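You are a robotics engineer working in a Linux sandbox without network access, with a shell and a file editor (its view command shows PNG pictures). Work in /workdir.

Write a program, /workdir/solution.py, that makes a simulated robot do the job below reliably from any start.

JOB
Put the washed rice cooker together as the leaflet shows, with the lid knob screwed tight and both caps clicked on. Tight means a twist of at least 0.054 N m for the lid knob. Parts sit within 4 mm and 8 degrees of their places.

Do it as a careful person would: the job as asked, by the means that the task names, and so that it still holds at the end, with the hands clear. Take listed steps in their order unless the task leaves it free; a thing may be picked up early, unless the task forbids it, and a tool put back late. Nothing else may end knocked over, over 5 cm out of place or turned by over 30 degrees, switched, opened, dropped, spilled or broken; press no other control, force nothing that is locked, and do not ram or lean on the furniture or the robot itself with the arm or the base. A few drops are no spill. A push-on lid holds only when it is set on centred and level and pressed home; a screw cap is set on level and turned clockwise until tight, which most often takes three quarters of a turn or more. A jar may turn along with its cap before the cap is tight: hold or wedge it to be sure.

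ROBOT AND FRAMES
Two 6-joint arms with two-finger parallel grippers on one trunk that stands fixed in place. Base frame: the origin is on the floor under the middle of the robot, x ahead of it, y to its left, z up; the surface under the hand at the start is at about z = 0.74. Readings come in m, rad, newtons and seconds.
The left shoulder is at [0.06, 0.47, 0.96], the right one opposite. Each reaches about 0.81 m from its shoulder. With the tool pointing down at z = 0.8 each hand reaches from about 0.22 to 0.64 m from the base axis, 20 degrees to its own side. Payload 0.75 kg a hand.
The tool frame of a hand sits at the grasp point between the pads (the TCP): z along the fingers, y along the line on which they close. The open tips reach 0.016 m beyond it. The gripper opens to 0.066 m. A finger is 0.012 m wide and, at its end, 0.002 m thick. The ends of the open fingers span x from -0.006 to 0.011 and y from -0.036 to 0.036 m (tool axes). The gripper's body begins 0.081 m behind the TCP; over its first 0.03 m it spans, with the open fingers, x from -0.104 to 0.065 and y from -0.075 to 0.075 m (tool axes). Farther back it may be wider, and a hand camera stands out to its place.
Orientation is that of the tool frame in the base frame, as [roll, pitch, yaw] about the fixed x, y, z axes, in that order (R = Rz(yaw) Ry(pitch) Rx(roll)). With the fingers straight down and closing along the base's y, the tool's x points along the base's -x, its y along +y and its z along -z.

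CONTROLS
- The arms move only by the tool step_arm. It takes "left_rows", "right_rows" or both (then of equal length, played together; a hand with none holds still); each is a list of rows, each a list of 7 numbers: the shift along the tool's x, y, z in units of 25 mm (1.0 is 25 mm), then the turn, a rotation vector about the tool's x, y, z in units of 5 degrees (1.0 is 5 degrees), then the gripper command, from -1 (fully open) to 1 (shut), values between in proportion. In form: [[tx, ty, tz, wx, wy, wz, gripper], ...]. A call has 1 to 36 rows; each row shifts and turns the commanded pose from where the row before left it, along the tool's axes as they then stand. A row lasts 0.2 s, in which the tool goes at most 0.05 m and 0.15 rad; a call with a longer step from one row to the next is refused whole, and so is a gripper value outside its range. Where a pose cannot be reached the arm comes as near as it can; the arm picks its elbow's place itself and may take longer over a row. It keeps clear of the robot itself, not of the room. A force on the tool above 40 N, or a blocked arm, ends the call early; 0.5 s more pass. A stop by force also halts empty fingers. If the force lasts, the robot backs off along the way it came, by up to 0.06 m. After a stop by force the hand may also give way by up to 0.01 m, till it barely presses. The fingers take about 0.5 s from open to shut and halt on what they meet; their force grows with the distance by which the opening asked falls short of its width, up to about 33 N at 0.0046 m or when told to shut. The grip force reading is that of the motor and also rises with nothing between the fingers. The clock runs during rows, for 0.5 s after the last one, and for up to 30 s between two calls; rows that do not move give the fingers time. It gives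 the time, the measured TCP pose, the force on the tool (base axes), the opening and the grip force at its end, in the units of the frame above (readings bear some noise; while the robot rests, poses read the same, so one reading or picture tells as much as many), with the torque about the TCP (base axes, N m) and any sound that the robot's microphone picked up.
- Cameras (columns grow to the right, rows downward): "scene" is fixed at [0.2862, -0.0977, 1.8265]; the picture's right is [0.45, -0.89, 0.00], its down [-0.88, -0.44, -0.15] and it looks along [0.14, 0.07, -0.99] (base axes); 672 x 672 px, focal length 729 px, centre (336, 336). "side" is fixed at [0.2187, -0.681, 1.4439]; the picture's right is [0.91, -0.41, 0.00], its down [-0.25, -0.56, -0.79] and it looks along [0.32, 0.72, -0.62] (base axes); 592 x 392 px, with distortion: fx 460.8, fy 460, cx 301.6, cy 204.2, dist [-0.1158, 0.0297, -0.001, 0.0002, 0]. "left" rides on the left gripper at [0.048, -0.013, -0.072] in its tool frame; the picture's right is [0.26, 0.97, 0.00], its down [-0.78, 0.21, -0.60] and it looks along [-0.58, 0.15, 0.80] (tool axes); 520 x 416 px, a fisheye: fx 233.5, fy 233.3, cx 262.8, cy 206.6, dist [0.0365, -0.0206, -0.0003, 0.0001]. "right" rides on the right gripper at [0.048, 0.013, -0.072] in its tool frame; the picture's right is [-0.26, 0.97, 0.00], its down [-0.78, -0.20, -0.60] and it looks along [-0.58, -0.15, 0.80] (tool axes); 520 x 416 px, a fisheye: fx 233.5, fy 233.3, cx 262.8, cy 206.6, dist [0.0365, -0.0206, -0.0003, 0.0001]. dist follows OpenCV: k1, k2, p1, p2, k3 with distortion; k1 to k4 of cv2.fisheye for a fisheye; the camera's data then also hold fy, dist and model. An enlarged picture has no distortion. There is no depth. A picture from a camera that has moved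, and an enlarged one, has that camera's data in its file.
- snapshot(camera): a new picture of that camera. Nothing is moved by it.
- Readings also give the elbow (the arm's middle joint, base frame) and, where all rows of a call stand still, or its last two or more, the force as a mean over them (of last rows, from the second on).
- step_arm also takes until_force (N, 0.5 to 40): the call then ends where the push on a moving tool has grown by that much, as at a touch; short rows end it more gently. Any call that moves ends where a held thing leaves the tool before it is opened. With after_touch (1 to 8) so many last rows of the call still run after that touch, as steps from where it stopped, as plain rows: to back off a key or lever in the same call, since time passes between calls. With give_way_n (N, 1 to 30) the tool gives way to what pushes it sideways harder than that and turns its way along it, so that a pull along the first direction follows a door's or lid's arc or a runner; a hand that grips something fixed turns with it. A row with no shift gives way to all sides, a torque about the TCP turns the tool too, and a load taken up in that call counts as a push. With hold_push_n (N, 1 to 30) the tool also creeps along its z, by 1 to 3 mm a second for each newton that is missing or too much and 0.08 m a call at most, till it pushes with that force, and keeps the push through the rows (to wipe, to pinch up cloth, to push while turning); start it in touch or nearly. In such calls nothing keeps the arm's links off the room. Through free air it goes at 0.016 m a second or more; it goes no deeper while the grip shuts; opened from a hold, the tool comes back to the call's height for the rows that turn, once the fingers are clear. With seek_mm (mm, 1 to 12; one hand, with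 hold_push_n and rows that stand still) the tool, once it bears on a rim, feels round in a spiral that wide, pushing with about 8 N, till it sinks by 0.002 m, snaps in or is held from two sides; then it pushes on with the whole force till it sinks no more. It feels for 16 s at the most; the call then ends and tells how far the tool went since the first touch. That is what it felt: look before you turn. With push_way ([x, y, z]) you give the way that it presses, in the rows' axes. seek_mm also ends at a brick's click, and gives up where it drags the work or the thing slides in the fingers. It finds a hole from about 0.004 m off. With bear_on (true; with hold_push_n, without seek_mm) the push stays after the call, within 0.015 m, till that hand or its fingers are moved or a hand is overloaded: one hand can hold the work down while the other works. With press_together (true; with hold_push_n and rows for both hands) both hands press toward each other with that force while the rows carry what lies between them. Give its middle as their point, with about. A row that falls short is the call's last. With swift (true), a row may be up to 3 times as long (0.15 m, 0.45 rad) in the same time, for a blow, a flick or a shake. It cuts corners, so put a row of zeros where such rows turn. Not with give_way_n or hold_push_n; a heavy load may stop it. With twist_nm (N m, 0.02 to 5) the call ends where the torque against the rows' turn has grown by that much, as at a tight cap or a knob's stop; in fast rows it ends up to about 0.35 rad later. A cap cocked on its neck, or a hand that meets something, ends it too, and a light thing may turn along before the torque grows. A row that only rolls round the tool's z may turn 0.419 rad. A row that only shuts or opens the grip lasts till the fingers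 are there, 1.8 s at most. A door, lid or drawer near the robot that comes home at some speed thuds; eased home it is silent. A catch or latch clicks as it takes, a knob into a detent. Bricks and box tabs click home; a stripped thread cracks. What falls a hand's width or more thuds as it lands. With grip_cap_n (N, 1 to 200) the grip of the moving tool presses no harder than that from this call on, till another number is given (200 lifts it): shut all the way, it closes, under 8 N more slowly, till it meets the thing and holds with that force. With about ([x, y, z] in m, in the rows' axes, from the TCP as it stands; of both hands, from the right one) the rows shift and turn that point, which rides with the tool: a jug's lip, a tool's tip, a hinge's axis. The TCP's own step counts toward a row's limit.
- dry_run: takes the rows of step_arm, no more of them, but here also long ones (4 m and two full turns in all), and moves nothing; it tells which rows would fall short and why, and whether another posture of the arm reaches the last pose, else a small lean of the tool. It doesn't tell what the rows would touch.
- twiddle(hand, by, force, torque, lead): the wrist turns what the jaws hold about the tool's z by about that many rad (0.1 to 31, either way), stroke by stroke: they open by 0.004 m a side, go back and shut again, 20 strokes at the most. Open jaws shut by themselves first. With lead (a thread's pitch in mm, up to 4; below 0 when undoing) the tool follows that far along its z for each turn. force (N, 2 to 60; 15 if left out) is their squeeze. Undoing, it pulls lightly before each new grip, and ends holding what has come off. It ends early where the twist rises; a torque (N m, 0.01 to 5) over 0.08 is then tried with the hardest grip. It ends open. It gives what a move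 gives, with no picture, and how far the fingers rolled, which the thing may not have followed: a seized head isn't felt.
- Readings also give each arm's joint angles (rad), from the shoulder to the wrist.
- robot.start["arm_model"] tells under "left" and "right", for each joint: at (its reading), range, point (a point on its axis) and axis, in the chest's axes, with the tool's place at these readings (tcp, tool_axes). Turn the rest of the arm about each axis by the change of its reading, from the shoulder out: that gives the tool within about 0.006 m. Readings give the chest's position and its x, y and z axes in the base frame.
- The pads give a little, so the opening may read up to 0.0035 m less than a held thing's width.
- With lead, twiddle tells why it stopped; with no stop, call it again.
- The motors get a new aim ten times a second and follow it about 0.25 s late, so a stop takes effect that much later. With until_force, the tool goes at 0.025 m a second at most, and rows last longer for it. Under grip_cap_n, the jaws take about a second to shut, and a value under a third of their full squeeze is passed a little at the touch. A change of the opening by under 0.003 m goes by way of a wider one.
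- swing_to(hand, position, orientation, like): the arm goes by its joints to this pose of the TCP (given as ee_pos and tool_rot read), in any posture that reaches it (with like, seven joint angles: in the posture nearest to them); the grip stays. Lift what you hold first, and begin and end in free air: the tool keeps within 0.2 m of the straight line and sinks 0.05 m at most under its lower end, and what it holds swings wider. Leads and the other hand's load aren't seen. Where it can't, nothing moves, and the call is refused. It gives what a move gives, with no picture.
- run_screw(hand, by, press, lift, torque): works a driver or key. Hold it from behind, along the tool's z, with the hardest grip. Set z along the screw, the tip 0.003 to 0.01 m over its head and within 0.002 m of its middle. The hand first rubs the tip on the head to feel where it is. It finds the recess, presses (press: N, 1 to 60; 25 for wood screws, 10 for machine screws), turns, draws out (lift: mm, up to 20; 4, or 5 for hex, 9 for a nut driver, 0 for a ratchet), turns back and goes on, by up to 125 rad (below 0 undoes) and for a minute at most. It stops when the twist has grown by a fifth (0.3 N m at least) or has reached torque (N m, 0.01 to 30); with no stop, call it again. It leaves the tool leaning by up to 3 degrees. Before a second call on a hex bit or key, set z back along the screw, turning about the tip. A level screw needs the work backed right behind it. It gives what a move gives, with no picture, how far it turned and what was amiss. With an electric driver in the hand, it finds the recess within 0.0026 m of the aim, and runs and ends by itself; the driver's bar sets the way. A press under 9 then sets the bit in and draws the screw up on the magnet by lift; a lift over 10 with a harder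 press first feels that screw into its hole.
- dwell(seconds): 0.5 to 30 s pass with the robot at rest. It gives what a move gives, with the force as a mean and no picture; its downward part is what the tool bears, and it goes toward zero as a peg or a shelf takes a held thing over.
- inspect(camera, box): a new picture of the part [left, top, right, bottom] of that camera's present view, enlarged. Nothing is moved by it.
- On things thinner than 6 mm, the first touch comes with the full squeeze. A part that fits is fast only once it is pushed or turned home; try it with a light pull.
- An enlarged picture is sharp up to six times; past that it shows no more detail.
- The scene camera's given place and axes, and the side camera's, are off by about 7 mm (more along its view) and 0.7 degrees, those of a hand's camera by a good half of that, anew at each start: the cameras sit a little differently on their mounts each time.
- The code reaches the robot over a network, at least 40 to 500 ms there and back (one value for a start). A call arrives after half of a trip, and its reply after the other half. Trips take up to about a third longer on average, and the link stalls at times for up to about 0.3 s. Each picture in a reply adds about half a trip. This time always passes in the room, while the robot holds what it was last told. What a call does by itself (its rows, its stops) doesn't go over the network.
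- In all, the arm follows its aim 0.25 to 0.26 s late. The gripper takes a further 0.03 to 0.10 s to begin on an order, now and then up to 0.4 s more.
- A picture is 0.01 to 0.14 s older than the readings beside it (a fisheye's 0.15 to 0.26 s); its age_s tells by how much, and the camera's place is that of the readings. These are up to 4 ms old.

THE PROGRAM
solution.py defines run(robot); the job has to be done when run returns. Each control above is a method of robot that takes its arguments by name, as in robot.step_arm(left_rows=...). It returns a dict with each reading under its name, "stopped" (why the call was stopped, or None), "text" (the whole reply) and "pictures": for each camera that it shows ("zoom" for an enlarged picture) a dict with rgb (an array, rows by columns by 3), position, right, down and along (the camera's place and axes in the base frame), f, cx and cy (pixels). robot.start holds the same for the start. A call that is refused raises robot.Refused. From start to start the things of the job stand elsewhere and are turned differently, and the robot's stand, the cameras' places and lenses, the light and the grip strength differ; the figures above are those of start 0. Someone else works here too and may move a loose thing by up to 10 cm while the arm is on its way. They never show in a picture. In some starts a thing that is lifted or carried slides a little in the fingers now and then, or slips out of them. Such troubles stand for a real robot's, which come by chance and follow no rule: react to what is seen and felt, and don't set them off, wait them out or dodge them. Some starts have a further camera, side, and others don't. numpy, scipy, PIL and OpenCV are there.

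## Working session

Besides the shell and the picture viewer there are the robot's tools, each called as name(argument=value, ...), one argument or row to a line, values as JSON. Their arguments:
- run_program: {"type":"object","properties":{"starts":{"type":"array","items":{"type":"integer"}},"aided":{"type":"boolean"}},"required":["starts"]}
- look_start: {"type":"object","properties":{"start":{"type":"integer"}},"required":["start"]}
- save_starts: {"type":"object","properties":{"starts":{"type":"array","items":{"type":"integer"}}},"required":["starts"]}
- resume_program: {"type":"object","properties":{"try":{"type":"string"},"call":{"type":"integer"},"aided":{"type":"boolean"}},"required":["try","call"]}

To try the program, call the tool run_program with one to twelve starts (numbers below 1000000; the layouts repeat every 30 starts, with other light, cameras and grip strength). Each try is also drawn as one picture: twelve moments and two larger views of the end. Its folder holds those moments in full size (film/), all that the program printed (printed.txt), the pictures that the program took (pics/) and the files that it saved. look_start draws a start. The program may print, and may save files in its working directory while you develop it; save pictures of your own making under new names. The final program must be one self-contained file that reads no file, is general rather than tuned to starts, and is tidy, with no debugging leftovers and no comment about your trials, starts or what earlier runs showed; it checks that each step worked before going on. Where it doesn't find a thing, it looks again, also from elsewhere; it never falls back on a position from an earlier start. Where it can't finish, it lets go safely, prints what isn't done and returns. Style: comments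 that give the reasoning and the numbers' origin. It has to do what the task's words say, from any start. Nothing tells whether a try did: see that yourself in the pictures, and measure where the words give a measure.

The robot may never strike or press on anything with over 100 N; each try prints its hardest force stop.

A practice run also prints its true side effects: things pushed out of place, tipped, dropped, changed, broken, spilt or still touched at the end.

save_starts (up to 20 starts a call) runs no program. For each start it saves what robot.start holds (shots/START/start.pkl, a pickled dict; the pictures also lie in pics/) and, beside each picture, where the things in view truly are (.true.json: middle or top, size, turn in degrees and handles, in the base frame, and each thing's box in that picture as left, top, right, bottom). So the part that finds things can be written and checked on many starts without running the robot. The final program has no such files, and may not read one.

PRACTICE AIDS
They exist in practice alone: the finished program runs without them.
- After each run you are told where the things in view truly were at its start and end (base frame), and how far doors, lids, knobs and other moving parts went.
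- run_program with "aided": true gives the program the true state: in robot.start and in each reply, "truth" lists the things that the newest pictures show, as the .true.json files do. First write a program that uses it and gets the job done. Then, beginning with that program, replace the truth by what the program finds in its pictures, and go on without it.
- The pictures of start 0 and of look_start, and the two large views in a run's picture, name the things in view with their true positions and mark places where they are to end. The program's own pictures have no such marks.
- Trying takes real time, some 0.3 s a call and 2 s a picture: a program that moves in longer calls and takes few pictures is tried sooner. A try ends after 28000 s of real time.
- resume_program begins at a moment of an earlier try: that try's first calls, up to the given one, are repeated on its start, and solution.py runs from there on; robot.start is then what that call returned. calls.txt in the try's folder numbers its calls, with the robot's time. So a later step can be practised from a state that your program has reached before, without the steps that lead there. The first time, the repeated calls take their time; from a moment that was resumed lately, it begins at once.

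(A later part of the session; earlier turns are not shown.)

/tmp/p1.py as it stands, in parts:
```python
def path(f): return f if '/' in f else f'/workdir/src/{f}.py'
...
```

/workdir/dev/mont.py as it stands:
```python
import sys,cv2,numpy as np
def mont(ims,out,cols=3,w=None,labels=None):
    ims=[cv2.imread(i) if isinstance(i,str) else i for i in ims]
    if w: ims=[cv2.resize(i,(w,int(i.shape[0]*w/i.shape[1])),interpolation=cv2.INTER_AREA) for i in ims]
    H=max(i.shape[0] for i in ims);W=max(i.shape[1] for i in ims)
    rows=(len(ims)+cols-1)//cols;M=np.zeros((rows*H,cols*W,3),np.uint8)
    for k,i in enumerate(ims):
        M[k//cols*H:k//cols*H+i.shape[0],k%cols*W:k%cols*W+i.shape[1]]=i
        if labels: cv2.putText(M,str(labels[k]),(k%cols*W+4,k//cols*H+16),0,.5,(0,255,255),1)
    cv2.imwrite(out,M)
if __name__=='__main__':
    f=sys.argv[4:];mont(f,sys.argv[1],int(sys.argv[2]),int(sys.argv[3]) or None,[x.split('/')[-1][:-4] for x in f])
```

run_program(
  starts=[300,318,305,310,315,324,308,319,321,311],
)

```text
start 300: the program ran to its end; ended at 1057 s after 666 calls; force stops 0; side effects: none; picture: runs/045_start300/film.png
truly, at the start (base frame, m): inner pot middle [0.536, 0.279, 0.789], turned -90.0 degrees; steam basket middle [0.369, 0.279, 0.768], turned -90.0 degrees; cooker lid middle [0.623, -0.178, 0.768], turned 93.0 degrees; drip cup middle [0.352, 0.161, 0.769], turned 36.0 degrees; paddle holder middle [0.337, -0.057, 0.771], turned 12.0 degrees; rice paddle middle [0.356, -0.222, 0.824], turned -90.0 degrees; lid knob middle [0.262, 0.022, 0.755], turned 96.0 degrees; vent cap middle [0.406, -0.237, 0.757], turned -154.0 degrees; switch cap middle [0.265, 0.226, 0.748], turned -109.0 degrees; rice cooker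 middle [0.501, 0.065, 0.802], turned -90.0 degrees; tamari flask middle [0.316, -0.355, 0.756], turned -87.0 degrees; mirin flask middle [0.391, -0.355, 0.756], turned -94.0 degrees; walnut board middle [0.451, 0.054, 0.761], turned -90.0 degrees; starch packet middle [0.471, -0.353, 0.758], turned -85.0 degrees; sesame tin middle [0.556, -0.31, 0.759], turned -82.0 degrees; white cruet middle [0.666, 0.269, 0.778], turned -50.0 degrees
truly, at the end (base frame, m): inner pot middle [0.518, 0.054, 0.834], turned -47.0 degrees; steam basket middle [0.516, 0.055, 0.867], turned -48.0 degrees; cooker lid middle [0.514, 0.054, 0.889], turned -91.0 degrees; drip cup middle [0.518, 0.154, 0.819], turned -91.0 degrees; paddle holder middle [0.515, -0.043, 0.821], turned -91.0 degrees; rice paddle middle [0.514, -0.049, 0.876], turned 89.0 degrees; lid knob middle [0.514, 0.054, 0.908], turned -33.0 degrees; vent cap middle [0.552, 0.053, 0.9], turned 114.0 degrees; switch cap middle [0.419, 0.055, 0.801], turned 89.0 degrees; tamari flask middle [0.316, -0.355, 0.756], turned -87.0 degrees; brown carton left bottom flap middle [0.336, -0.525, 0.748], turned to 0.0 degrees (shut 90.0, open 0.0); dinner tray middle [0.394, 0.534, 0.749], turned -90.0 degrees; mirin flask middle [0.391, -0.355, 0.756], turned -94.0 degrees; brown carton front bottom flap middle [0.332, -0.555, 0.742], turned to 0.0 degrees (shut 90.0, open 0.0); brown carton left wall middle [0.416, -0.525, 0.748], turned to 2.0 degrees (shut 90.0, open 0.0); brown carton middle [0.416, -0.555, 0.742], turned -90.0 degrees
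truly, parts that move: brown carton left bottom flap turns from 90 (shut) to 0 (open) degrees: 0 at the start, 0 to 0 on the way, 0 at the end; brown carton front bottom flap turns from 90 (shut) to 0 (open) degrees: 0 at the start, 0 to 0 on the way, 0 at the end; brown carton left wall turns from 90 (shut) to 0 (open) degrees: 2 at the start, 2 to 2 on the way, 2 at the end
The rice cooker is put together.

start 318: the program ran to its end; ended at 4913 s after 3731 calls; force stops 0; side effects: none; picture: runs/045_start318/film.png
truly, at the start (base frame, m): inner pot middle [0.536, 0.329, 0.789], turned -90.0 degrees; steam basket middle [0.369, 0.342, 0.768], turned 176.0 degrees; cooker lid middle [0.585, -0.077, 0.769], turned 92.0 degrees; drip cup middle [0.364, 0.035, 0.769], turned -165.0 degrees; paddle holder middle [0.438, -0.185, 0.771], turned 18.0 degrees; rice paddle middle [0.356, -0.172, 0.824], turned -90.0 degrees; lid knob middle [0.277, -0.097, 0.757], turned 134.0 degrees; vent cap middle [0.273, 0.215, 0.747], turned 91.0 degrees; switch cap middle [0.268, 0.169, 0.748], turned -114.0 degrees; tamari flask middle [0.316, -0.305, 0.756], turned -87.0 degrees; mirin flask middle [0.391, -0.305, 0.756], turned -94.0 degrees; rice cooker middle [0.501, 0.115, 0.802], turned -90.0 degrees; walnut board middle [0.451, 0.104, 0.761], turned -90.0 degrees; starch packet middle [0.471, -0.303, 0.758], turned -85.0 degrees; sesame tin middle [0.556, -0.26, 0.759], turned -82.0 degrees; ginger tin middle [0.561, -0.34, 0.76], turned -102.0 degrees
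truly, at the end (base frame, m): inner pot middle [0.501, 0.107, 0.834], turned -153.0 degrees; steam basket middle [0.499, 0.107, 0.867], turned -174.0 degrees; cooker lid middle [0.499, 0.107, 0.889], turned -107.0 degrees; drip cup middle [0.525, 0.205, 0.819], turned 75.0 degrees; paddle holder middle [0.473, 0.014, 0.821], turned -105.0 degrees; rice paddle middle [0.472, 0.004, 0.876], turned -105.0 degrees; lid knob middle [0.499, 0.107, 0.908], turned -123.0 degrees; vent cap middle [0.535, 0.096, 0.9], turned -121.0 degrees; switch cap middle [0.355, 0.178, 0.758], turned 149.0 degrees; brown carton left bottom flap middle [0.336, -0.475, 0.748], turned to 0.0 degrees (shut 90.0, open 0.0); brown carton front bottom flap middle [0.332, -0.505, 0.742], turned to 0.0 degrees (shut 90.0, open 0.0); brown carton left wall middle [0.416, -0.475, 0.748], turned to 2.0 degrees (shut 90.0, open 0.0); tamari flask middle [0.316, -0.305, 0.756], turned -87.0 degrees; brown carton middle [0.416, -0.505, 0.742], turned -90.0 degrees; dinner tray middle [0.394, 0.584, 0.749], turned -90.0 degrees; mirin flask middle [0.391, -0.305, 0.756], turned -94.0 degrees
truly, parts that move: brown carton left bottom flap turns from 90 (shut) to 0 (open) degrees: 0 at the start, 0 to 0 on the way, 0 at the end; brown carton front bottom flap turns from 90 (shut) to 0 (open) degrees: 0 at the start, 0 to 0 on the way, 0 at the end; brown carton left wall turns from 90 (shut) to 0 (open) degrees: 2 at the start, 2 to 2 on the way, 2 at the end; brown carton back bottom flap turns from 90 (shut) to 0 (open) degrees: 0 at the start, 0 to 0 on the way, 0 at the end
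switch cap: the cooker is not where it should be.
switch cap: the cooker is not where it should be.
switch cap: no way to take the switch cap to its place.
switch cap: the switch cap did not click.
switch cap: the switch cap would not go in.
switch cap: the cooker is not where it should be.
switch cap: the switch cap would not go in.
switch cap: something is in the way.
switch cap: the switch cap would not go in.
switch cap: the switch cap would not go in.
switch cap: the switch cap would not go in.
switch cap: the switch cap would not go in.
switch cap: something is in the way.
switch cap: the switch cap would not go in.
Not done: switch cap.

start 305: the program ran to its end; ended at 1174 s after 731 calls; force stops 0; side effects: none; picture: runs/045_start305/film.png
truly, at the start (base frame, m): inner pot middle [0.536, 0.229, 0.789], turned -90.0 degrees; steam basket middle [0.349, 0.238, 0.768], turned 83.0 degrees; cooker lid middle [0.611, -0.213, 0.769], turned 69.0 degrees; drip cup middle [0.34, -0.144, 0.769], turned -106.0 degrees; paddle holder middle [0.418, -0.139, 0.771], turned 81.0 degrees; rice paddle middle [0.356, -0.272, 0.824], turned -90.0 degrees; lid knob middle [0.272, -0.151, 0.756], turned 53.0 degrees; vent cap middle [0.268, -0.261, 0.747], turned -168.0 degrees; switch cap middle [0.379, 0.008, 0.757], turned -88.0 degrees; mirin flask middle [0.391, -0.405, 0.756], turned -94.0 degrees; starch packet middle [0.471, -0.403, 0.758], turned -85.0 degrees; sesame tin middle [0.556, -0.36, 0.759], turned -82.0 degrees; tamari flask middle [0.316, -0.405, 0.756], turned -87.0 degrees; ginger tin middle [0.561, -0.44, 0.76], turned -102.0 degrees; rice cooker middle [0.501, 0.015, 0.802], turned -90.0 degrees; walnut board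 middle [0.451, 0.004, 0.761], turned -90.0 degrees
truly, at the end (base frame, m): inner pot middle [0.518, 0.004, 0.834], turned -70.0 degrees; steam basket middle [0.516, 0.005, 0.867], turned 118.0 degrees; cooker lid middle [0.517, 0.003, 0.889], turned -87.0 degrees; drip cup middle [0.516, 0.105, 0.819], turned -89.0 degrees; paddle holder middle [0.516, -0.093, 0.821], turned -90.0 degrees; rice paddle middle [0.515, -0.101, 0.876], turned -90.0 degrees; lid knob middle [0.517, 0.003, 0.908], turned -68.0 degrees; vent cap middle [0.555, 0.006, 0.9], turned 137.0 degrees; switch cap middle [0.419, 0.004, 0.801], turned -90.0 degrees; tamari flask middle [0.316, -0.405, 0.756], turned -87.0 degrees; mirin flask middle [0.391, -0.405, 0.756], turned -94.0 degrees; dinner tray middle [0.394, 0.484, 0.749], turned -90.0 degrees; brown carton left bottom flap middle [0.336, -0.575, 0.748], turned to 0.0 degrees (shut 90.0, open 0.0); starch packet middle [0.471, -0.403, 0.758], turned -85.0 degrees; brown carton front bottom flap middle [0.332, -0.605, 0.742], turned to 0.0 degrees (shut 90.0, open 0.0); brown carton left wall middle [0.416, -0.575, 0.748], turned to 2.0 degrees (shut 90.0, open 0.0)
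truly, parts that move: brown carton left bottom flap turns from 90 (shut) to 0 (open) degrees: 0 at the start, 0 to 0 on the way, 0 at the end; brown carton left wall turns from 90 (shut) to 0 (open) degrees: 2 at the start, 2 to 2 on the way, 2 at the end; brown carton front bottom flap turns from 90 (shut) to 0 (open) degrees: 0 at the start, 0 to 0 on the way, 0 at the end
lid: stopped in row 8 (right hand): the held thing left the tool; the commanded pose is now the measured one.
lid: the lid has slid in the fingers.
vent cap: the arm fell short.
vent cap: the arm fell short.
The rice cooker is put together.

start 310: the program ran to its end; ended at 1241 s after 661 calls; force stops 0; side effects: none; picture: runs/045_start310/film.png
truly, at the start (base frame, m): inner pot middle [0.536, 0.229, 0.789], turned -90.0 degrees; steam basket middle [0.369, 0.229, 0.768], turned -90.0 degrees; cooker lid middle [0.549, -0.23, 0.769], turned -123.0 degrees; drip cup middle [0.343, 0.122, 0.769], turned -66.0 degrees; paddle holder middle [0.394, -0.198, 0.771], turned 65.0 degrees; rice paddle middle [0.356, -0.272, 0.824], turned -90.0 degrees; lid knob middle [0.3, -0.194, 0.761], turned 27.0 degrees; vent cap middle [0.297, -0.009, 0.757], turned -50.0 degrees; switch cap middle [0.289, 0.066, 0.757], turned 165.0 degrees; rice cooker middle [0.501, 0.015, 0.802], turned -90.0 degrees; walnut board middle [0.451, 0.004, 0.761], turned -90.0 degrees; tamari flask middle [0.316, -0.405, 0.756], turned -87.0 degrees; mirin flask middle [0.391, -0.405, 0.756], turned -94.0 degrees; starch packet middle [0.471, -0.403, 0.758], turned -85.0 degrees; sesame tin middle [0.556, -0.36, 0.759], turned -82.0 degrees; green teacup middle [0.674, 0.139, 0.773],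 turned -90.0 degrees
truly, at the end (base frame, m): inner pot middle [0.518, 0.001, 0.834], turned 171.0 degrees; steam basket middle [0.518, 0.001, 0.867], turned -64.0 degrees; cooker lid middle [0.518, 0.002, 0.889], turned -93.0 degrees; drip cup middle [0.519, 0.103, 0.819], turned -91.0 degrees; paddle holder middle [0.515, -0.094, 0.821], turned -91.0 degrees; rice paddle middle [0.515, -0.107, 0.876], turned -91.0 degrees; lid knob middle [0.518, 0.002, 0.908], turned 114.0 degrees; vent cap middle [0.556, 0.0, 0.9], turned -97.0 degrees; switch cap middle [0.419, 0.005, 0.801], turned -91.0 degrees; tamari flask middle [0.316, -0.405, 0.756], turned -87.0 degrees; mirin flask middle [0.391, -0.405, 0.756], turned -94.0 degrees; dinner tray middle [0.394, 0.484, 0.749], turned -90.0 degrees; brown carton left bottom flap middle [0.336, -0.575, 0.748], turned to 0.0 degrees (shut 90.0, open 0.0); starch packet middle [0.471, -0.403, 0.758], turned -85.0 degrees; brown carton left wall middle [0.416, -0.575, 0.748], turned to 2.0 degrees (shut 90.0, open 0.0); brown carton front bottom flap middle [0.332, -0.605, 0.742], turned to 0.0 degrees (shut 90.0, open 0.0)
truly, parts that move: brown carton left bottom flap turns from 90 (shut) to 0 (open) degrees: 0 at the start, 0 to 0 on the way, 0 at the end; brown carton left wall turns from 90 (shut) to 0 (open) degrees: 2 at the start, 2 to 2 on the way, 2 at the end; brown carton front bottom flap turns from 90 (shut) to 0 (open) degrees: 0 at the start, 0 to 0 on the way, 0 at the end
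lid knob: stopped in row 7 (right hand): the held thing left the tool; the commanded pose is now the measured one.
The rice cooker is put together.

start 315: the program ran to its end; ended at 1199 s after 665 calls; force stops 0; side effects: none; picture: runs/045_start315/film.png
truly, at the start (base frame, m): inner pot middle [0.586, 0.279, 0.789], turned -90.0 degrees; steam basket middle [0.419, 0.279, 0.768], turned -90.0 degrees; cooker lid middle [0.64, -0.151, 0.769], turned -84.0 degrees; drip cup middle [0.386, -0.06, 0.769], turned 88.0 degrees; paddle holder middle [0.318, -0.188, 0.761], turned -7.0 degrees; rice paddle middle [0.406, -0.222, 0.824], turned -90.0 degrees; lid knob middle [0.313, 0.106, 0.751], turned 162.0 degrees; vent cap middle [0.439, -0.153, 0.757], turned 2.0 degrees; switch cap middle [0.403, 0.156, 0.757], turned -155.0 degrees; rice cooker middle [0.551, 0.065, 0.802], turned -90.0 degrees; walnut board middle [0.501, 0.054, 0.761], turned -90.0 degrees; tamari flask middle [0.366, -0.355, 0.756], turned -87.0 degrees; mirin flask middle [0.441, -0.355, 0.756], turned -94.0 degrees; starch packet middle [0.521, -0.353, 0.758], turned -85.0 degrees; sesame tin middle [0.606, -0.31, 0.759], turned -82.0 degrees; dinner tray middle [0.444, 0.534, 0.749], turned -90.0 degrees
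truly, at the end (base frame, m): inner pot middle [0.569, 0.054, 0.834], turned -151.0 degrees; steam basket middle [0.567, 0.054, 0.867], turned -106.0 degrees; cooker lid middle [0.567, 0.053, 0.889], turned -89.0 degrees; drip cup middle [0.567, 0.156, 0.819], turned 90.0 degrees; paddle holder middle [0.566, -0.043, 0.821], turned -90.0 degrees; rice paddle middle [0.566, -0.048, 0.876], turned 90.0 degrees; lid knob middle [0.567, 0.053, 0.908], turned 88.0 degrees; vent cap middle [0.605, 0.053, 0.9], turned 168.0 degrees; switch cap middle [0.469, 0.054, 0.801], turned -89.0 degrees; tamari flask middle [0.366, -0.355, 0.756], turned -87.0 degrees; brown carton left bottom flap middle [0.386, -0.525, 0.748], turned to 0.0 degrees (shut 90.0, open 0.0); brown carton front bottom flap middle [0.382, -0.555, 0.742], turned to 0.0 degrees (shut 90.0, open 0.0); dinner tray middle [0.444, 0.534, 0.749], turned -90.0 degrees; mirin flask middle [0.441, -0.355, 0.756], turned -94.0 degrees; brown carton left wall middle [0.466, -0.525, 0.748], turned to 2.0 degrees (shut 90.0, open 0.0); brown carton middle [0.466, -0.555, 0.742], turned -90.0 degrees
truly, parts that move: brown carton left bottom flap turns from 90 (shut) to 0 (open) degrees: 0 at the start, 0 to 0 on the way, 0 at the end; brown carton front bottom flap turns from 90 (shut) to 0 (open) degrees: 0 at the start, 0 to 0 on the way, 0 at the end; brown carton left wall turns from 90 (shut) to 0 (open) degrees: 2 at the start, 2 to 2 on the way, 2 at the end
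The rice cooker is put together.

start 324: the program ran to its end; ended at 1287 s after 819 calls; force stops 0; side effects: none; picture: runs/045_start324/film.png
truly, at the start (base frame, m): inner pot middle [0.576, 0.292, 0.789], turned -179.0 degrees; steam basket middle [0.419, 0.279, 0.768], turned -90.0 degrees; cooker lid middle [0.677, -0.153, 0.767], turned 9.0 degrees; drip cup middle [0.4, 0.084, 0.769], turned 147.0 degrees; paddle holder middle [0.313, -0.208, 0.761], turned -175.0 degrees; rice paddle middle [0.406, -0.222, 0.824], turned -90.0 degrees; lid knob middle [0.317, -0.132, 0.751], turned 28.0 degrees; vent cap middle [0.313, 0.172, 0.747], turned 139.0 degrees; switch cap middle [0.432, 0.012, 0.757], turned -97.0 degrees; rice cooker middle [0.551, 0.065, 0.802], turned -90.0 degrees; walnut board middle [0.501, 0.054, 0.761], turned -90.0 degrees; tamari flask middle [0.366, -0.355, 0.756], turned -87.0 degrees; mirin flask middle [0.441, -0.355, 0.756], turned -94.0 degrees
truly, at the end (base frame, m): inner pot middle [0.566, 0.053, 0.834], turned 63.0 degrees; steam basket middle [0.567, 0.053, 0.867], turned 147.0 degrees; cooker lid middle [0.566, 0.053, 0.889], turned -91.0 degrees; drip cup middle [0.569, 0.154, 0.819], turned 88.0 degrees; paddle holder middle [0.562, -0.043, 0.821], turned -96.0 degrees; rice paddle middle [0.56, -0.047, 0.876], turned 85.0 degrees; lid knob middle [0.566, 0.053, 0.908], turned 29.0 degrees; vent cap middle [0.604, 0.052, 0.9], turned -27.0 degrees; switch cap middle [0.469, 0.056, 0.801], turned -93.0 degrees; tamari flask middle [0.366, -0.355, 0.756], turned -87.0 degrees; brown carton left bottom flap middle [0.386, -0.525, 0.748], turned to 0.0 degrees (shut 90.0, open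 0.0); brown carton front bottom flap middle [0.382, -0.555, 0.742], turned to 0.0 degrees (shut 90.0, open 0.0); dinner tray middle [0.444, 0.534, 0.749], turned -90.0 degrees; mirin flask middle [0.441, -0.355, 0.756], turned -94.0 degrees; brown carton left wall middle [0.466, -0.525, 0.748], turned to 2.0 degrees (shut 90.0, open 0.0); brown carton middle [0.466, -0.555, 0.742], turned -90.0 degrees
truly, parts that move: brown carton left bottom flap turns from 90 (shut) to 0 (open) degrees: 0 at the start, 0 to 0 on the way, 0 at the end; brown carton front bottom flap turns from 90 (shut) to 0 (open) degrees: 0 at the start, 0 to 0 on the way, 0 at the end; brown carton left wall turns from 90 (shut) to 0 (open) degrees: 2 at the start, 2 to 2 on the way, 2 at the end
inner pot: the inner pot is not where it should be.
lid: the lid has slid in the fingers.
The rice cooker is put together.

start 308: the program ran to its end; ended at 2008 s after 992 calls; force stops 0; side effects: none; picture: runs/045_start308/film.png
truly, at the start (base frame, m): inner pot middle [0.636, 0.229, 0.789], turned -90.0 degrees; steam basket middle [0.469, 0.229, 0.768], turned -90.0 degrees; cooker lid middle [0.671, -0.208, 0.769], turned -159.0 degrees; drip cup middle [0.416, -0.067, 0.769], turned -52.0 degrees; paddle holder middle [0.493, -0.196, 0.771], turned -173.0 degrees; rice paddle middle [0.456, -0.272, 0.824], turned -90.0 degrees; lid knob middle [0.367, 0.076, 0.751], turned 141.0 degrees; vent cap middle [0.458, 0.031, 0.757], turned 0.0 degrees; switch cap middle [0.545, -0.136, 0.757], turned -95.0 degrees; tamari flask middle [0.416, -0.405, 0.756], turned -87.0 degrees; walnut board middle [0.551, 0.004, 0.761], turned -90.0 degrees; rice cooker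 middle [0.601, 0.015, 0.802], turned -90.0 degrees; mirin flask middle [0.491, -0.405, 0.756], turned -94.0 degrees
truly, at the end (base frame, m): inner pot middle [0.617, 0.003, 0.834], turned -170.0 degrees; steam basket middle [0.616, 0.003, 0.867], turned 148.0 degrees; cooker lid middle [0.616, 0.004, 0.889], turned -92.0 degrees; drip cup middle [0.616, 0.105, 0.819], turned -90.0 degrees; paddle holder middle [0.616, -0.093, 0.821], turned -91.0 degrees; rice paddle middle [0.616, -0.1, 0.876], turned 89.0 degrees; lid knob middle [0.616, 0.004, 0.908], turned 80.0 degrees; vent cap middle [0.654, 0.003, 0.9], turned -105.0 degrees; switch cap middle [0.519, 0.003, 0.803], turned -90.0 degrees; tamari flask middle [0.416, -0.405, 0.756], turned -87.0 degrees; brown carton left bottom flap middle [0.436, -0.575, 0.748], turned to 0.0 degrees (shut 90.0, open 0.0); dinner tray middle [0.494, 0.484, 0.749], turned -90.0 degrees; mirin flask middle [0.491, -0.405, 0.756], turned -94.0 degrees; brown carton front bottom flap middle [0.432, -0.605, 0.742], turned to 0.0 degrees (shut 90.0, open 0.0); brown carton left wall middle [0.516, -0.575, 0.748], turned to 2.0 degrees (shut 90.0, open 0.0); starch packet middle [0.571, -0.403, 0.758], turned -85.0 degrees
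truly, parts that move: brown carton left bottom flap turns from 90 (shut) to 0 (open) degrees: 0 at the start, 0 to 0 on the way, 0 at the end; brown carton front bottom flap turns from 90 (shut) to 0 (open) degrees: 0 at the start, 0 to 0 on the way, 0 at the end; brown carton left wall turns from 90 (shut) to 0 (open) degrees: 2 at the start, 2 to 2 on the way, 2 at the end; brown carton left top flap turns from 90 (shut) to 0 (open) degrees: 0 at the start, 0 to 0 on the way, 0 at the end
switch cap: something is in the way.
steam basket: stopped in row 10 (left hand): the held thing left the tool; the commanded pose is now the measured one.
lid: stopped in row 9 (right hand): the held thing left the tool; the commanded pose is now the measured one.
The rice cooker is put together.

start 319: the program ran to its end; ended at 1578 s after 960 calls; force stops 0; side effects: none; picture: runs/045_start319/film.png
truly, at the start (base frame, m): inner pot middle [0.636, 0.279, 0.789], turned -90.0 degrees; steam basket middle [0.469, 0.279, 0.768], turned -90.0 degrees; cooker lid middle [0.636, -0.176, 0.769], turned -90.0 degrees; drip cup middle [0.453, 0.166, 0.769], turned -168.0 degrees; paddle holder middle [0.531, -0.148, 0.771], turned 159.0 degrees; rice paddle middle [0.456, -0.222, 0.824], turned -90.0 degrees; lid knob middle [0.363, -0.112, 0.751], turned -158.0 degrees; vent cap middle [0.462, 0.099, 0.757], turned -2.0 degrees; switch cap middle [0.441, -0.075, 0.757], turned 64.0 degrees; walnut board middle [0.551, 0.054, 0.761], turned -90.0 degrees; tamari flask middle [0.416, -0.355, 0.756], turned -87.0 degrees; rice cooker middle [0.601, 0.065, 0.802], turned -90.0 degrees; mirin flask middle [0.491, -0.355, 0.756], turned -94.0 degrees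; starch packet middle [0.571, -0.353, 0.758], turned -85.0 degrees
truly, at the end (base frame, m): inner pot middle [0.619, 0.053, 0.834], turned -126.0 degrees; steam basket middle [0.619, 0.054, 0.867], turned -43.0 degrees; cooker lid middle [0.618, 0.055, 0.889], turned -91.0 degrees; drip cup middle [0.617, 0.155, 0.819], turned 90.0 degrees; paddle holder middle [0.616, -0.043, 0.821], turned -92.0 degrees; rice paddle middle [0.615, -0.05, 0.876], turned -92.0 degrees; lid knob middle [0.618, 0.055, 0.908], turned -174.0 degrees; vent cap middle [0.656, 0.054, 0.9], turned -50.0 degrees; switch cap middle [0.52, 0.055, 0.801], turned 88.0 degrees; tamari flask middle [0.416, -0.355, 0.756], turned -87.0 degrees; brown carton left bottom flap middle [0.436, -0.525, 0.748], turned to 0.0 degrees (shut 90.0, open 0.0); brown carton front bottom flap middle [0.432, -0.555, 0.742], turned to 0.0 degrees (shut 90.0, open 0.0); mirin flask middle [0.491, -0.355, 0.756], turned -94.0 degrees; dinner tray middle [0.494, 0.534, 0.749], turned -90.0 degrees; brown carton left wall middle [0.516, -0.525, 0.748], turned to 2.0 degrees (shut 90.0, open 0.0); brown carton middle [0.516, -0.555, 0.742], turned -90.0 degrees
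truly, parts that move: brown carton left bottom flap turns from 90 (shut) to 0 (open) degrees: 0 at the start, 0 to 0 on the way, 0 at the end; brown carton front bottom flap turns from 90 (shut) to 0 (open) degrees: 0 at the start, 0 to 0 on the way, 0 at the end; brown carton left wall turns from 90 (shut) to 0 (open) degrees: 2 at the start, 2 to 2 on the way, 2 at the end; brown carton left top flap turns from 90 (shut) to 0 (open) degrees: 0 at the start, 0 to 0 on the way, 0 at the end
drip cup: the drip cup is not where it should be.
inner pot: something is in the way.
The rice cooker is put together.

start 321: the program ran to its end; ended at 1214 s after 757 calls; force stops 0; side effects: none; picture: runs/045_start321/film.png
truly, at the start (base frame, m): inner pot middle [0.636, 0.329, 0.789], turned -90.0 degrees; steam basket middle [0.469, 0.329, 0.768], turned -90.0 degrees; cooker lid middle [0.626, -0.075, 0.769], turned -4.0 degrees; drip cup middle [0.441, 0.163, 0.769], turned 42.0 degrees; paddle holder middle [0.397, -0.145, 0.771], turned 179.0 degrees; rice paddle middle [0.456, -0.172, 0.824], turned -90.0 degrees; lid knob middle [0.418, 0.23, 0.761], turned -174.0 degrees; vent cap middle [0.517, -0.025, 0.757], turned 84.0 degrees; switch cap middle [0.39, -0.048, 0.757], turned -114.0 degrees; tamari flask middle [0.416, -0.305, 0.756], turned -87.0 degrees; mirin flask middle [0.491, -0.305, 0.756], turned -94.0 degrees; starch packet middle [0.571, -0.303, 0.758], turned -85.0 degrees; walnut board middle [0.551, 0.104, 0.761], turned -90.0 degrees; rice cooker middle [0.601, 0.115, 0.802], turned -90.0 degrees; sesame tin middle [0.656, -0.26, 0.759], turned -82.0 degrees
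truly, at the end (base frame, m): inner pot middle [0.618, 0.102, 0.834], turned -106.0 degrees; steam basket middle [0.616, 0.103, 0.867], turned -172.0 degrees; cooker lid middle [0.615, 0.104, 0.889], turned -90.0 degrees; drip cup middle [0.617, 0.205, 0.819], turned 90.0 degrees; paddle holder middle [0.614, 0.007, 0.821], turned -91.0 degrees; rice paddle middle [0.48, -0.01, 0.754], turned -10.0 degrees; lid knob middle [0.615, 0.104, 0.908], turned 112.0 degrees; vent cap middle [0.653, 0.104, 0.9], turned 10.0 degrees; switch cap middle [0.519, 0.105, 0.801], turned -91.0 degrees; brown carton left bottom flap middle [0.436, -0.475, 0.748], turned to 0.0 degrees (shut 90.0, open 0.0); brown carton front bottom flap middle [0.432, -0.505, 0.742], turned to 0.0 degrees (shut 90.0, open 0.0); tamari flask middle [0.416, -0.305, 0.756], turned -87.0 degrees; brown carton left wall middle [0.516, -0.475, 0.748], turned to 2.0 degrees (shut 90.0, open 0.0); dinner tray middle [0.494, 0.584, 0.749], turned -90.0 degrees; brown carton middle [0.516, -0.505, 0.742], turned -90.0 degrees; brown carton back bottom flap middle [0.432, -0.645, 0.751], turned to 0.0 degrees (shut 90.0, open 0.0)
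truly, parts that move: brown carton left bottom flap turns from 90 (shut) to 0 (open) degrees: 0 at the start, 0 to 0 on the way, 0 at the end; brown carton front bottom flap turns from 90 (shut) to 0 (open) degrees: 0 at the start, 0 to 0 on the way, 0 at the end; brown carton left wall turns from 90 (shut) to 0 (open) degrees: 2 at the start, 2 to 2 on the way, 2 at the end; brown carton left top flap turns from 90 (shut) to 0 (open) degrees: 0 at the start, 0 to 0 on the way, 0 at the end; brown carton back bottom flap turns from 90 (shut) to 0 (open) degrees: 0 at the start, 0 to 0 on the way, 0 at the end
The rice cooker is put together.

start 311: the program ran to its end; ended at 1542 s after 837 calls; force stops 0; side effects: none; picture: runs/045_start311/film.png
truly, at the start (base frame, m): inner pot middle [0.586, 0.279, 0.789], turned -90.0 degrees; steam basket middle [0.419, 0.279, 0.768], turned -90.0 degrees; cooker lid middle [0.539, -0.171, 0.769], turned 26.0 degrees; drip cup middle [0.419, -0.032, 0.769], turned -7.0 degrees; paddle holder middle [0.369, -0.281, 0.764], turned 93.0 degrees; rice paddle middle [0.406, -0.222, 0.824], turned -90.0 degrees; lid knob middle [0.361, -0.181, 0.761], turned 59.0 degrees; vent cap middle [0.306, -0.108, 0.747], turned 150.0 degrees; switch cap middle [0.319, 0.058, 0.747], turned 126.0 degrees; walnut board middle [0.501, 0.054, 0.761], turned -90.0 degrees; rice cooker middle [0.551, 0.065, 0.802], turned -90.0 degrees; tamari flask middle [0.366, -0.355, 0.756], turned -87.0 degrees; mirin flask middle [0.441, -0.355, 0.756], turned -94.0 degrees; starch packet middle [0.521, -0.353, 0.758], turned -85.0 degrees; sesame tin middle [0.606, -0.31, 0.759], turned -82.0 degrees; ginger tin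 middle [0.611, -0.39, 0.76], turned -102.0 degrees
truly, at the end (base frame, m): inner pot middle [0.568, 0.052, 0.834], turned -172.0 degrees; steam basket middle [0.566, 0.052, 0.867], turned -99.0 degrees; cooker lid middle [0.566, 0.052, 0.889], turned -90.0 degrees; drip cup middle [0.567, 0.156, 0.819], turned -90.0 degrees; paddle holder middle [0.566, -0.043, 0.821], turned -92.0 degrees; rice paddle middle [0.564, -0.05, 0.876], turned 88.0 degrees; lid knob middle [0.566, 0.052, 0.908], turned 163.0 degrees; vent cap middle [0.604, 0.052, 0.9], turned 74.0 degrees; switch cap middle [0.469, 0.054, 0.801], turned -91.0 degrees; tamari flask middle [0.366, -0.357, 0.756], turned -87.0 degrees; brown carton left bottom flap middle [0.386, -0.525, 0.748], turned to 0.0 degrees (shut 90.0, open 0.0); brown carton front bottom flap middle [0.382, -0.555, 0.742], turned to 0.0 degrees (shut 90.0, open 0.0); dinner tray middle [0.444, 0.534, 0.749], turned -90.0 degrees; mirin flask middle [0.441, -0.355, 0.756], turned -94.0 degrees; brown carton left wall middle [0.466, -0.525, 0.748], turned to 2.0 degrees (shut 90.0, open 0.0); brown carton middle [0.466, -0.555, 0.742], turned -90.0 degrees
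truly, parts that move: brown carton left bottom flap turns from 90 (shut) to 0 (open) degrees: 0 at the start, 0 to 0 on the way, 0 at the end; brown carton front bottom flap turns from 90 (shut) to 0 (open) degrees: 0 at the start, 0 to 0 on the way, 0 at the end; brown carton left wall turns from 90 (shut) to 0 (open) degrees: 2 at the start, 2 to 2 on the way, 2 at the end
steam basket: the steam basket is not where it should be.
lid: the fingers do not hold it.
The rice cooker is put together.
```

View /workdir/runs/045_start321/film.png

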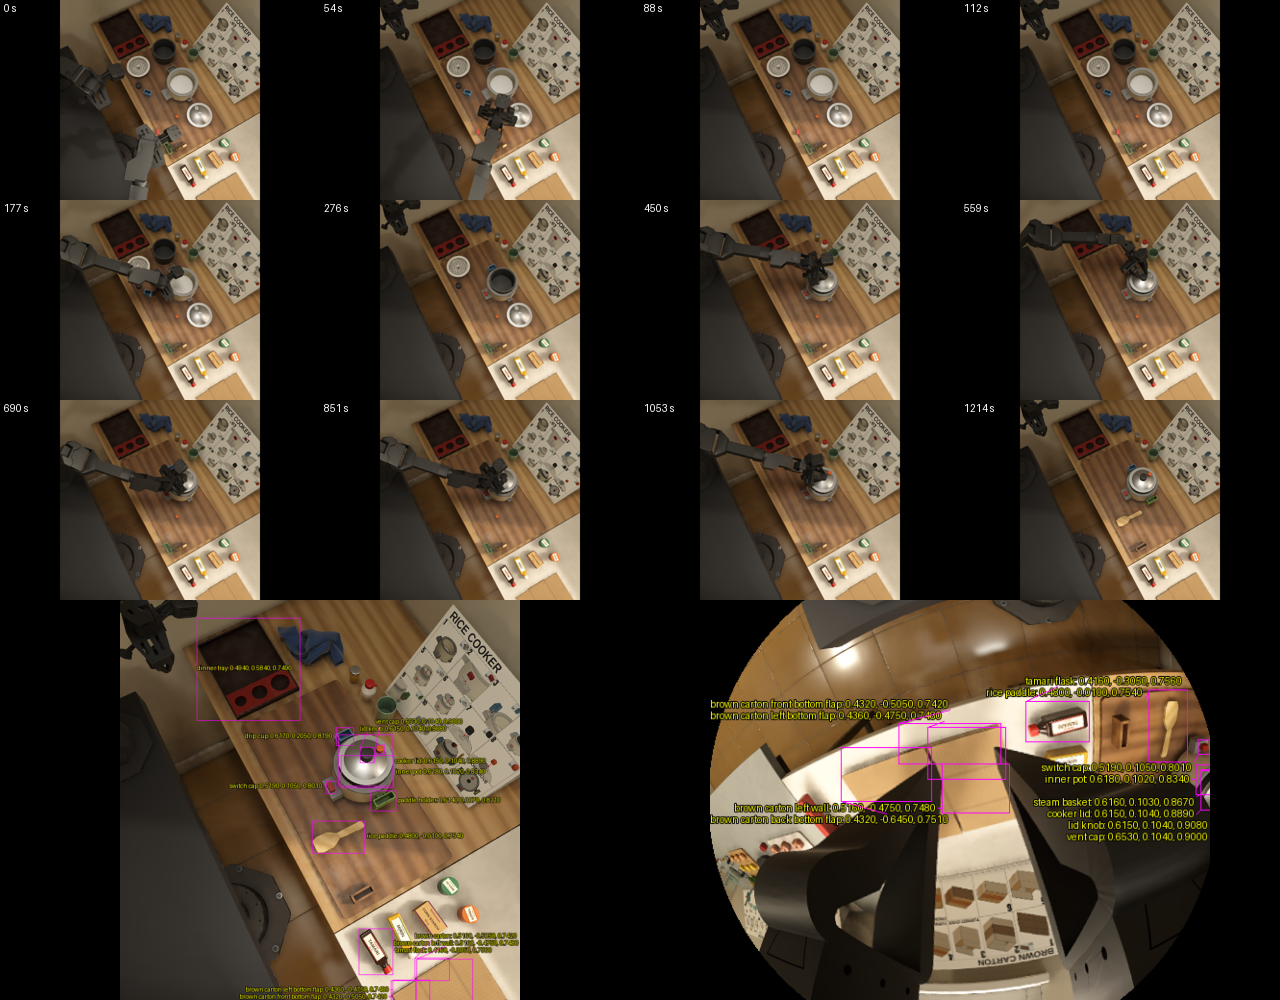

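```bash
cd /workdir; ls runs/045_start321/ runs/045_start321/film; ls runs/045_start321/pics | grep png | tail -32 | tr '\n' ' '; tail -75 runs/045_start321/calls.txt | cut -c1-150
```

```text
runs/045_start321/:
calls.txt
film
film.png
pics
printed.txt
solution.py

runs/045_start321/film:
00_0s.png
01_54s.png
02_88s.png
03_112s.png
04_177s.png
05_276s.png
06_450s.png
07_559s.png
08_690s.png
09_851s.png
10_1053s.png
11_1214s.png
689_zoom.png 691_zoom.png 704_zoom.png 705_zoom.png 706_zoom.png 708_zoom.png 721_zoom.png 722_left.png 742_zoom.png 743_left.png 746_zoom.png 748_zoom.png 749_zoom.png 751_zoom.png 763_zoom.png 764_right.png 798_zoom.png 800_zoom.png 801_zoom.png 802_zoom.png 803_zoom.png 804_zoom.png 805_zoom.png 806_zoom.png 807_scene.png 808_zoom.png 809_zoom.png 810_zoom.png 811_zoom.png 812_zoom.png 813_zoom.png 814_zoom.png 683 1116.5 s step_arm
684 1117.7 s step_arm
685 1118.8 s step_arm
686 1118.9 s inspect
687 1119.1 s snapshot
688 1122.6 s step_arm
689 1125.2 s step_arm
690 1125.2 s inspect
691 1130.2 s step_arm
692 1130.2 s inspect
693 1130.6 s inspect
694 1137.0 s step_arm
695 1137.1 s inspect
696 1138.8 s step_arm
697 1140.2 s step_arm
698 1141.4 s step_arm
699 1142.6 s step_arm
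700 1143.8 s step_arm
701 1146.2 s step_arm
702 1149.9 s step_arm
703 1151.3 s step_arm
704 1152.5 s step_arm
705 1153.7 s step_arm
706 1154.9 s step_arm
707 1155.0 s inspect
708 1155.1 s snapshot
709 1157.3 s step_arm
710 1158.5 s step_arm
711 1159.7 s step_arm
712 1160.9 s step_arm
713 1162.1 s step_arm
714 1163.3 s step_arm
715 1164.5 s step_arm
716 1165.9 s step_arm
717 1167.3 s step_arm
718 1168.5 s step_arm
719 1169.8 s step_arm
720 1171.0 s step_arm
721 1172.2 s step_arm
722 1173.4 s step_arm
723 1174.6 s step_arm
724 1175.9 s step_arm
725 1177.1 s step_arm
726 1178.3 s step_arm
727 1179.5 s step_arm
728 1180.7 s step_arm
729 1182.1 s step_arm
730 1183.5 s step_arm
731 1184.7 s step_arm
732 1185.9 s step_arm
733 1187.1 s step_arm
734 1188.3 s step_arm
735 1189.5 s step_arm
736 1190.7 s step_arm
737 1192.1 s step_arm
738 1193.5 s step_arm
739 1194.7 s step_arm
740 1197.1 s step_arm
741 1197.2 s inspect
742 1203.5 s step_arm
743 1203.6 s inspect
744 1204.0 s inspect
745 1204.2 s inspect
746 1204.5 s inspect
747 1204.7 s inspect
748 1204.9 s inspect
749 1205.2 s inspect
750 1205.5 s snapshot
751 1205.7 s inspect
752 1207.0 s inspect
753 1208.2 s inspect
754 1209.3 s inspect
755 1210.7 s inspect
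756 1212.0 s inspect
757 1213.7 s inspect
```

```bash
cd /workdir && cat > dev/pics.py <<'E'
import sys,glob,cv2;sys.path.insert(0,'/workdir/dev')
from mont import mont
d=glob.glob(f'/workdir/runs/{sys.argv[1]}*')[-1];fs=[glob.glob(f'{d}/pics/{int(n):03d}_*.png')[0] for n in sys.argv[2].split(',')]
mont([cv2.convertScaleAbs(cv2.imread(f),alpha=1.2) for f in fs],'/workdir/v/a.png',int(sys.argv[4]),int(sys.argv[3]),[f.split('/')[-1] for f in fs])
E
python3 dev/pics.py 045_start321 746,749,751,763,764,798,800,807,808,809,810,811 400 4
```

```text
(no output)
```

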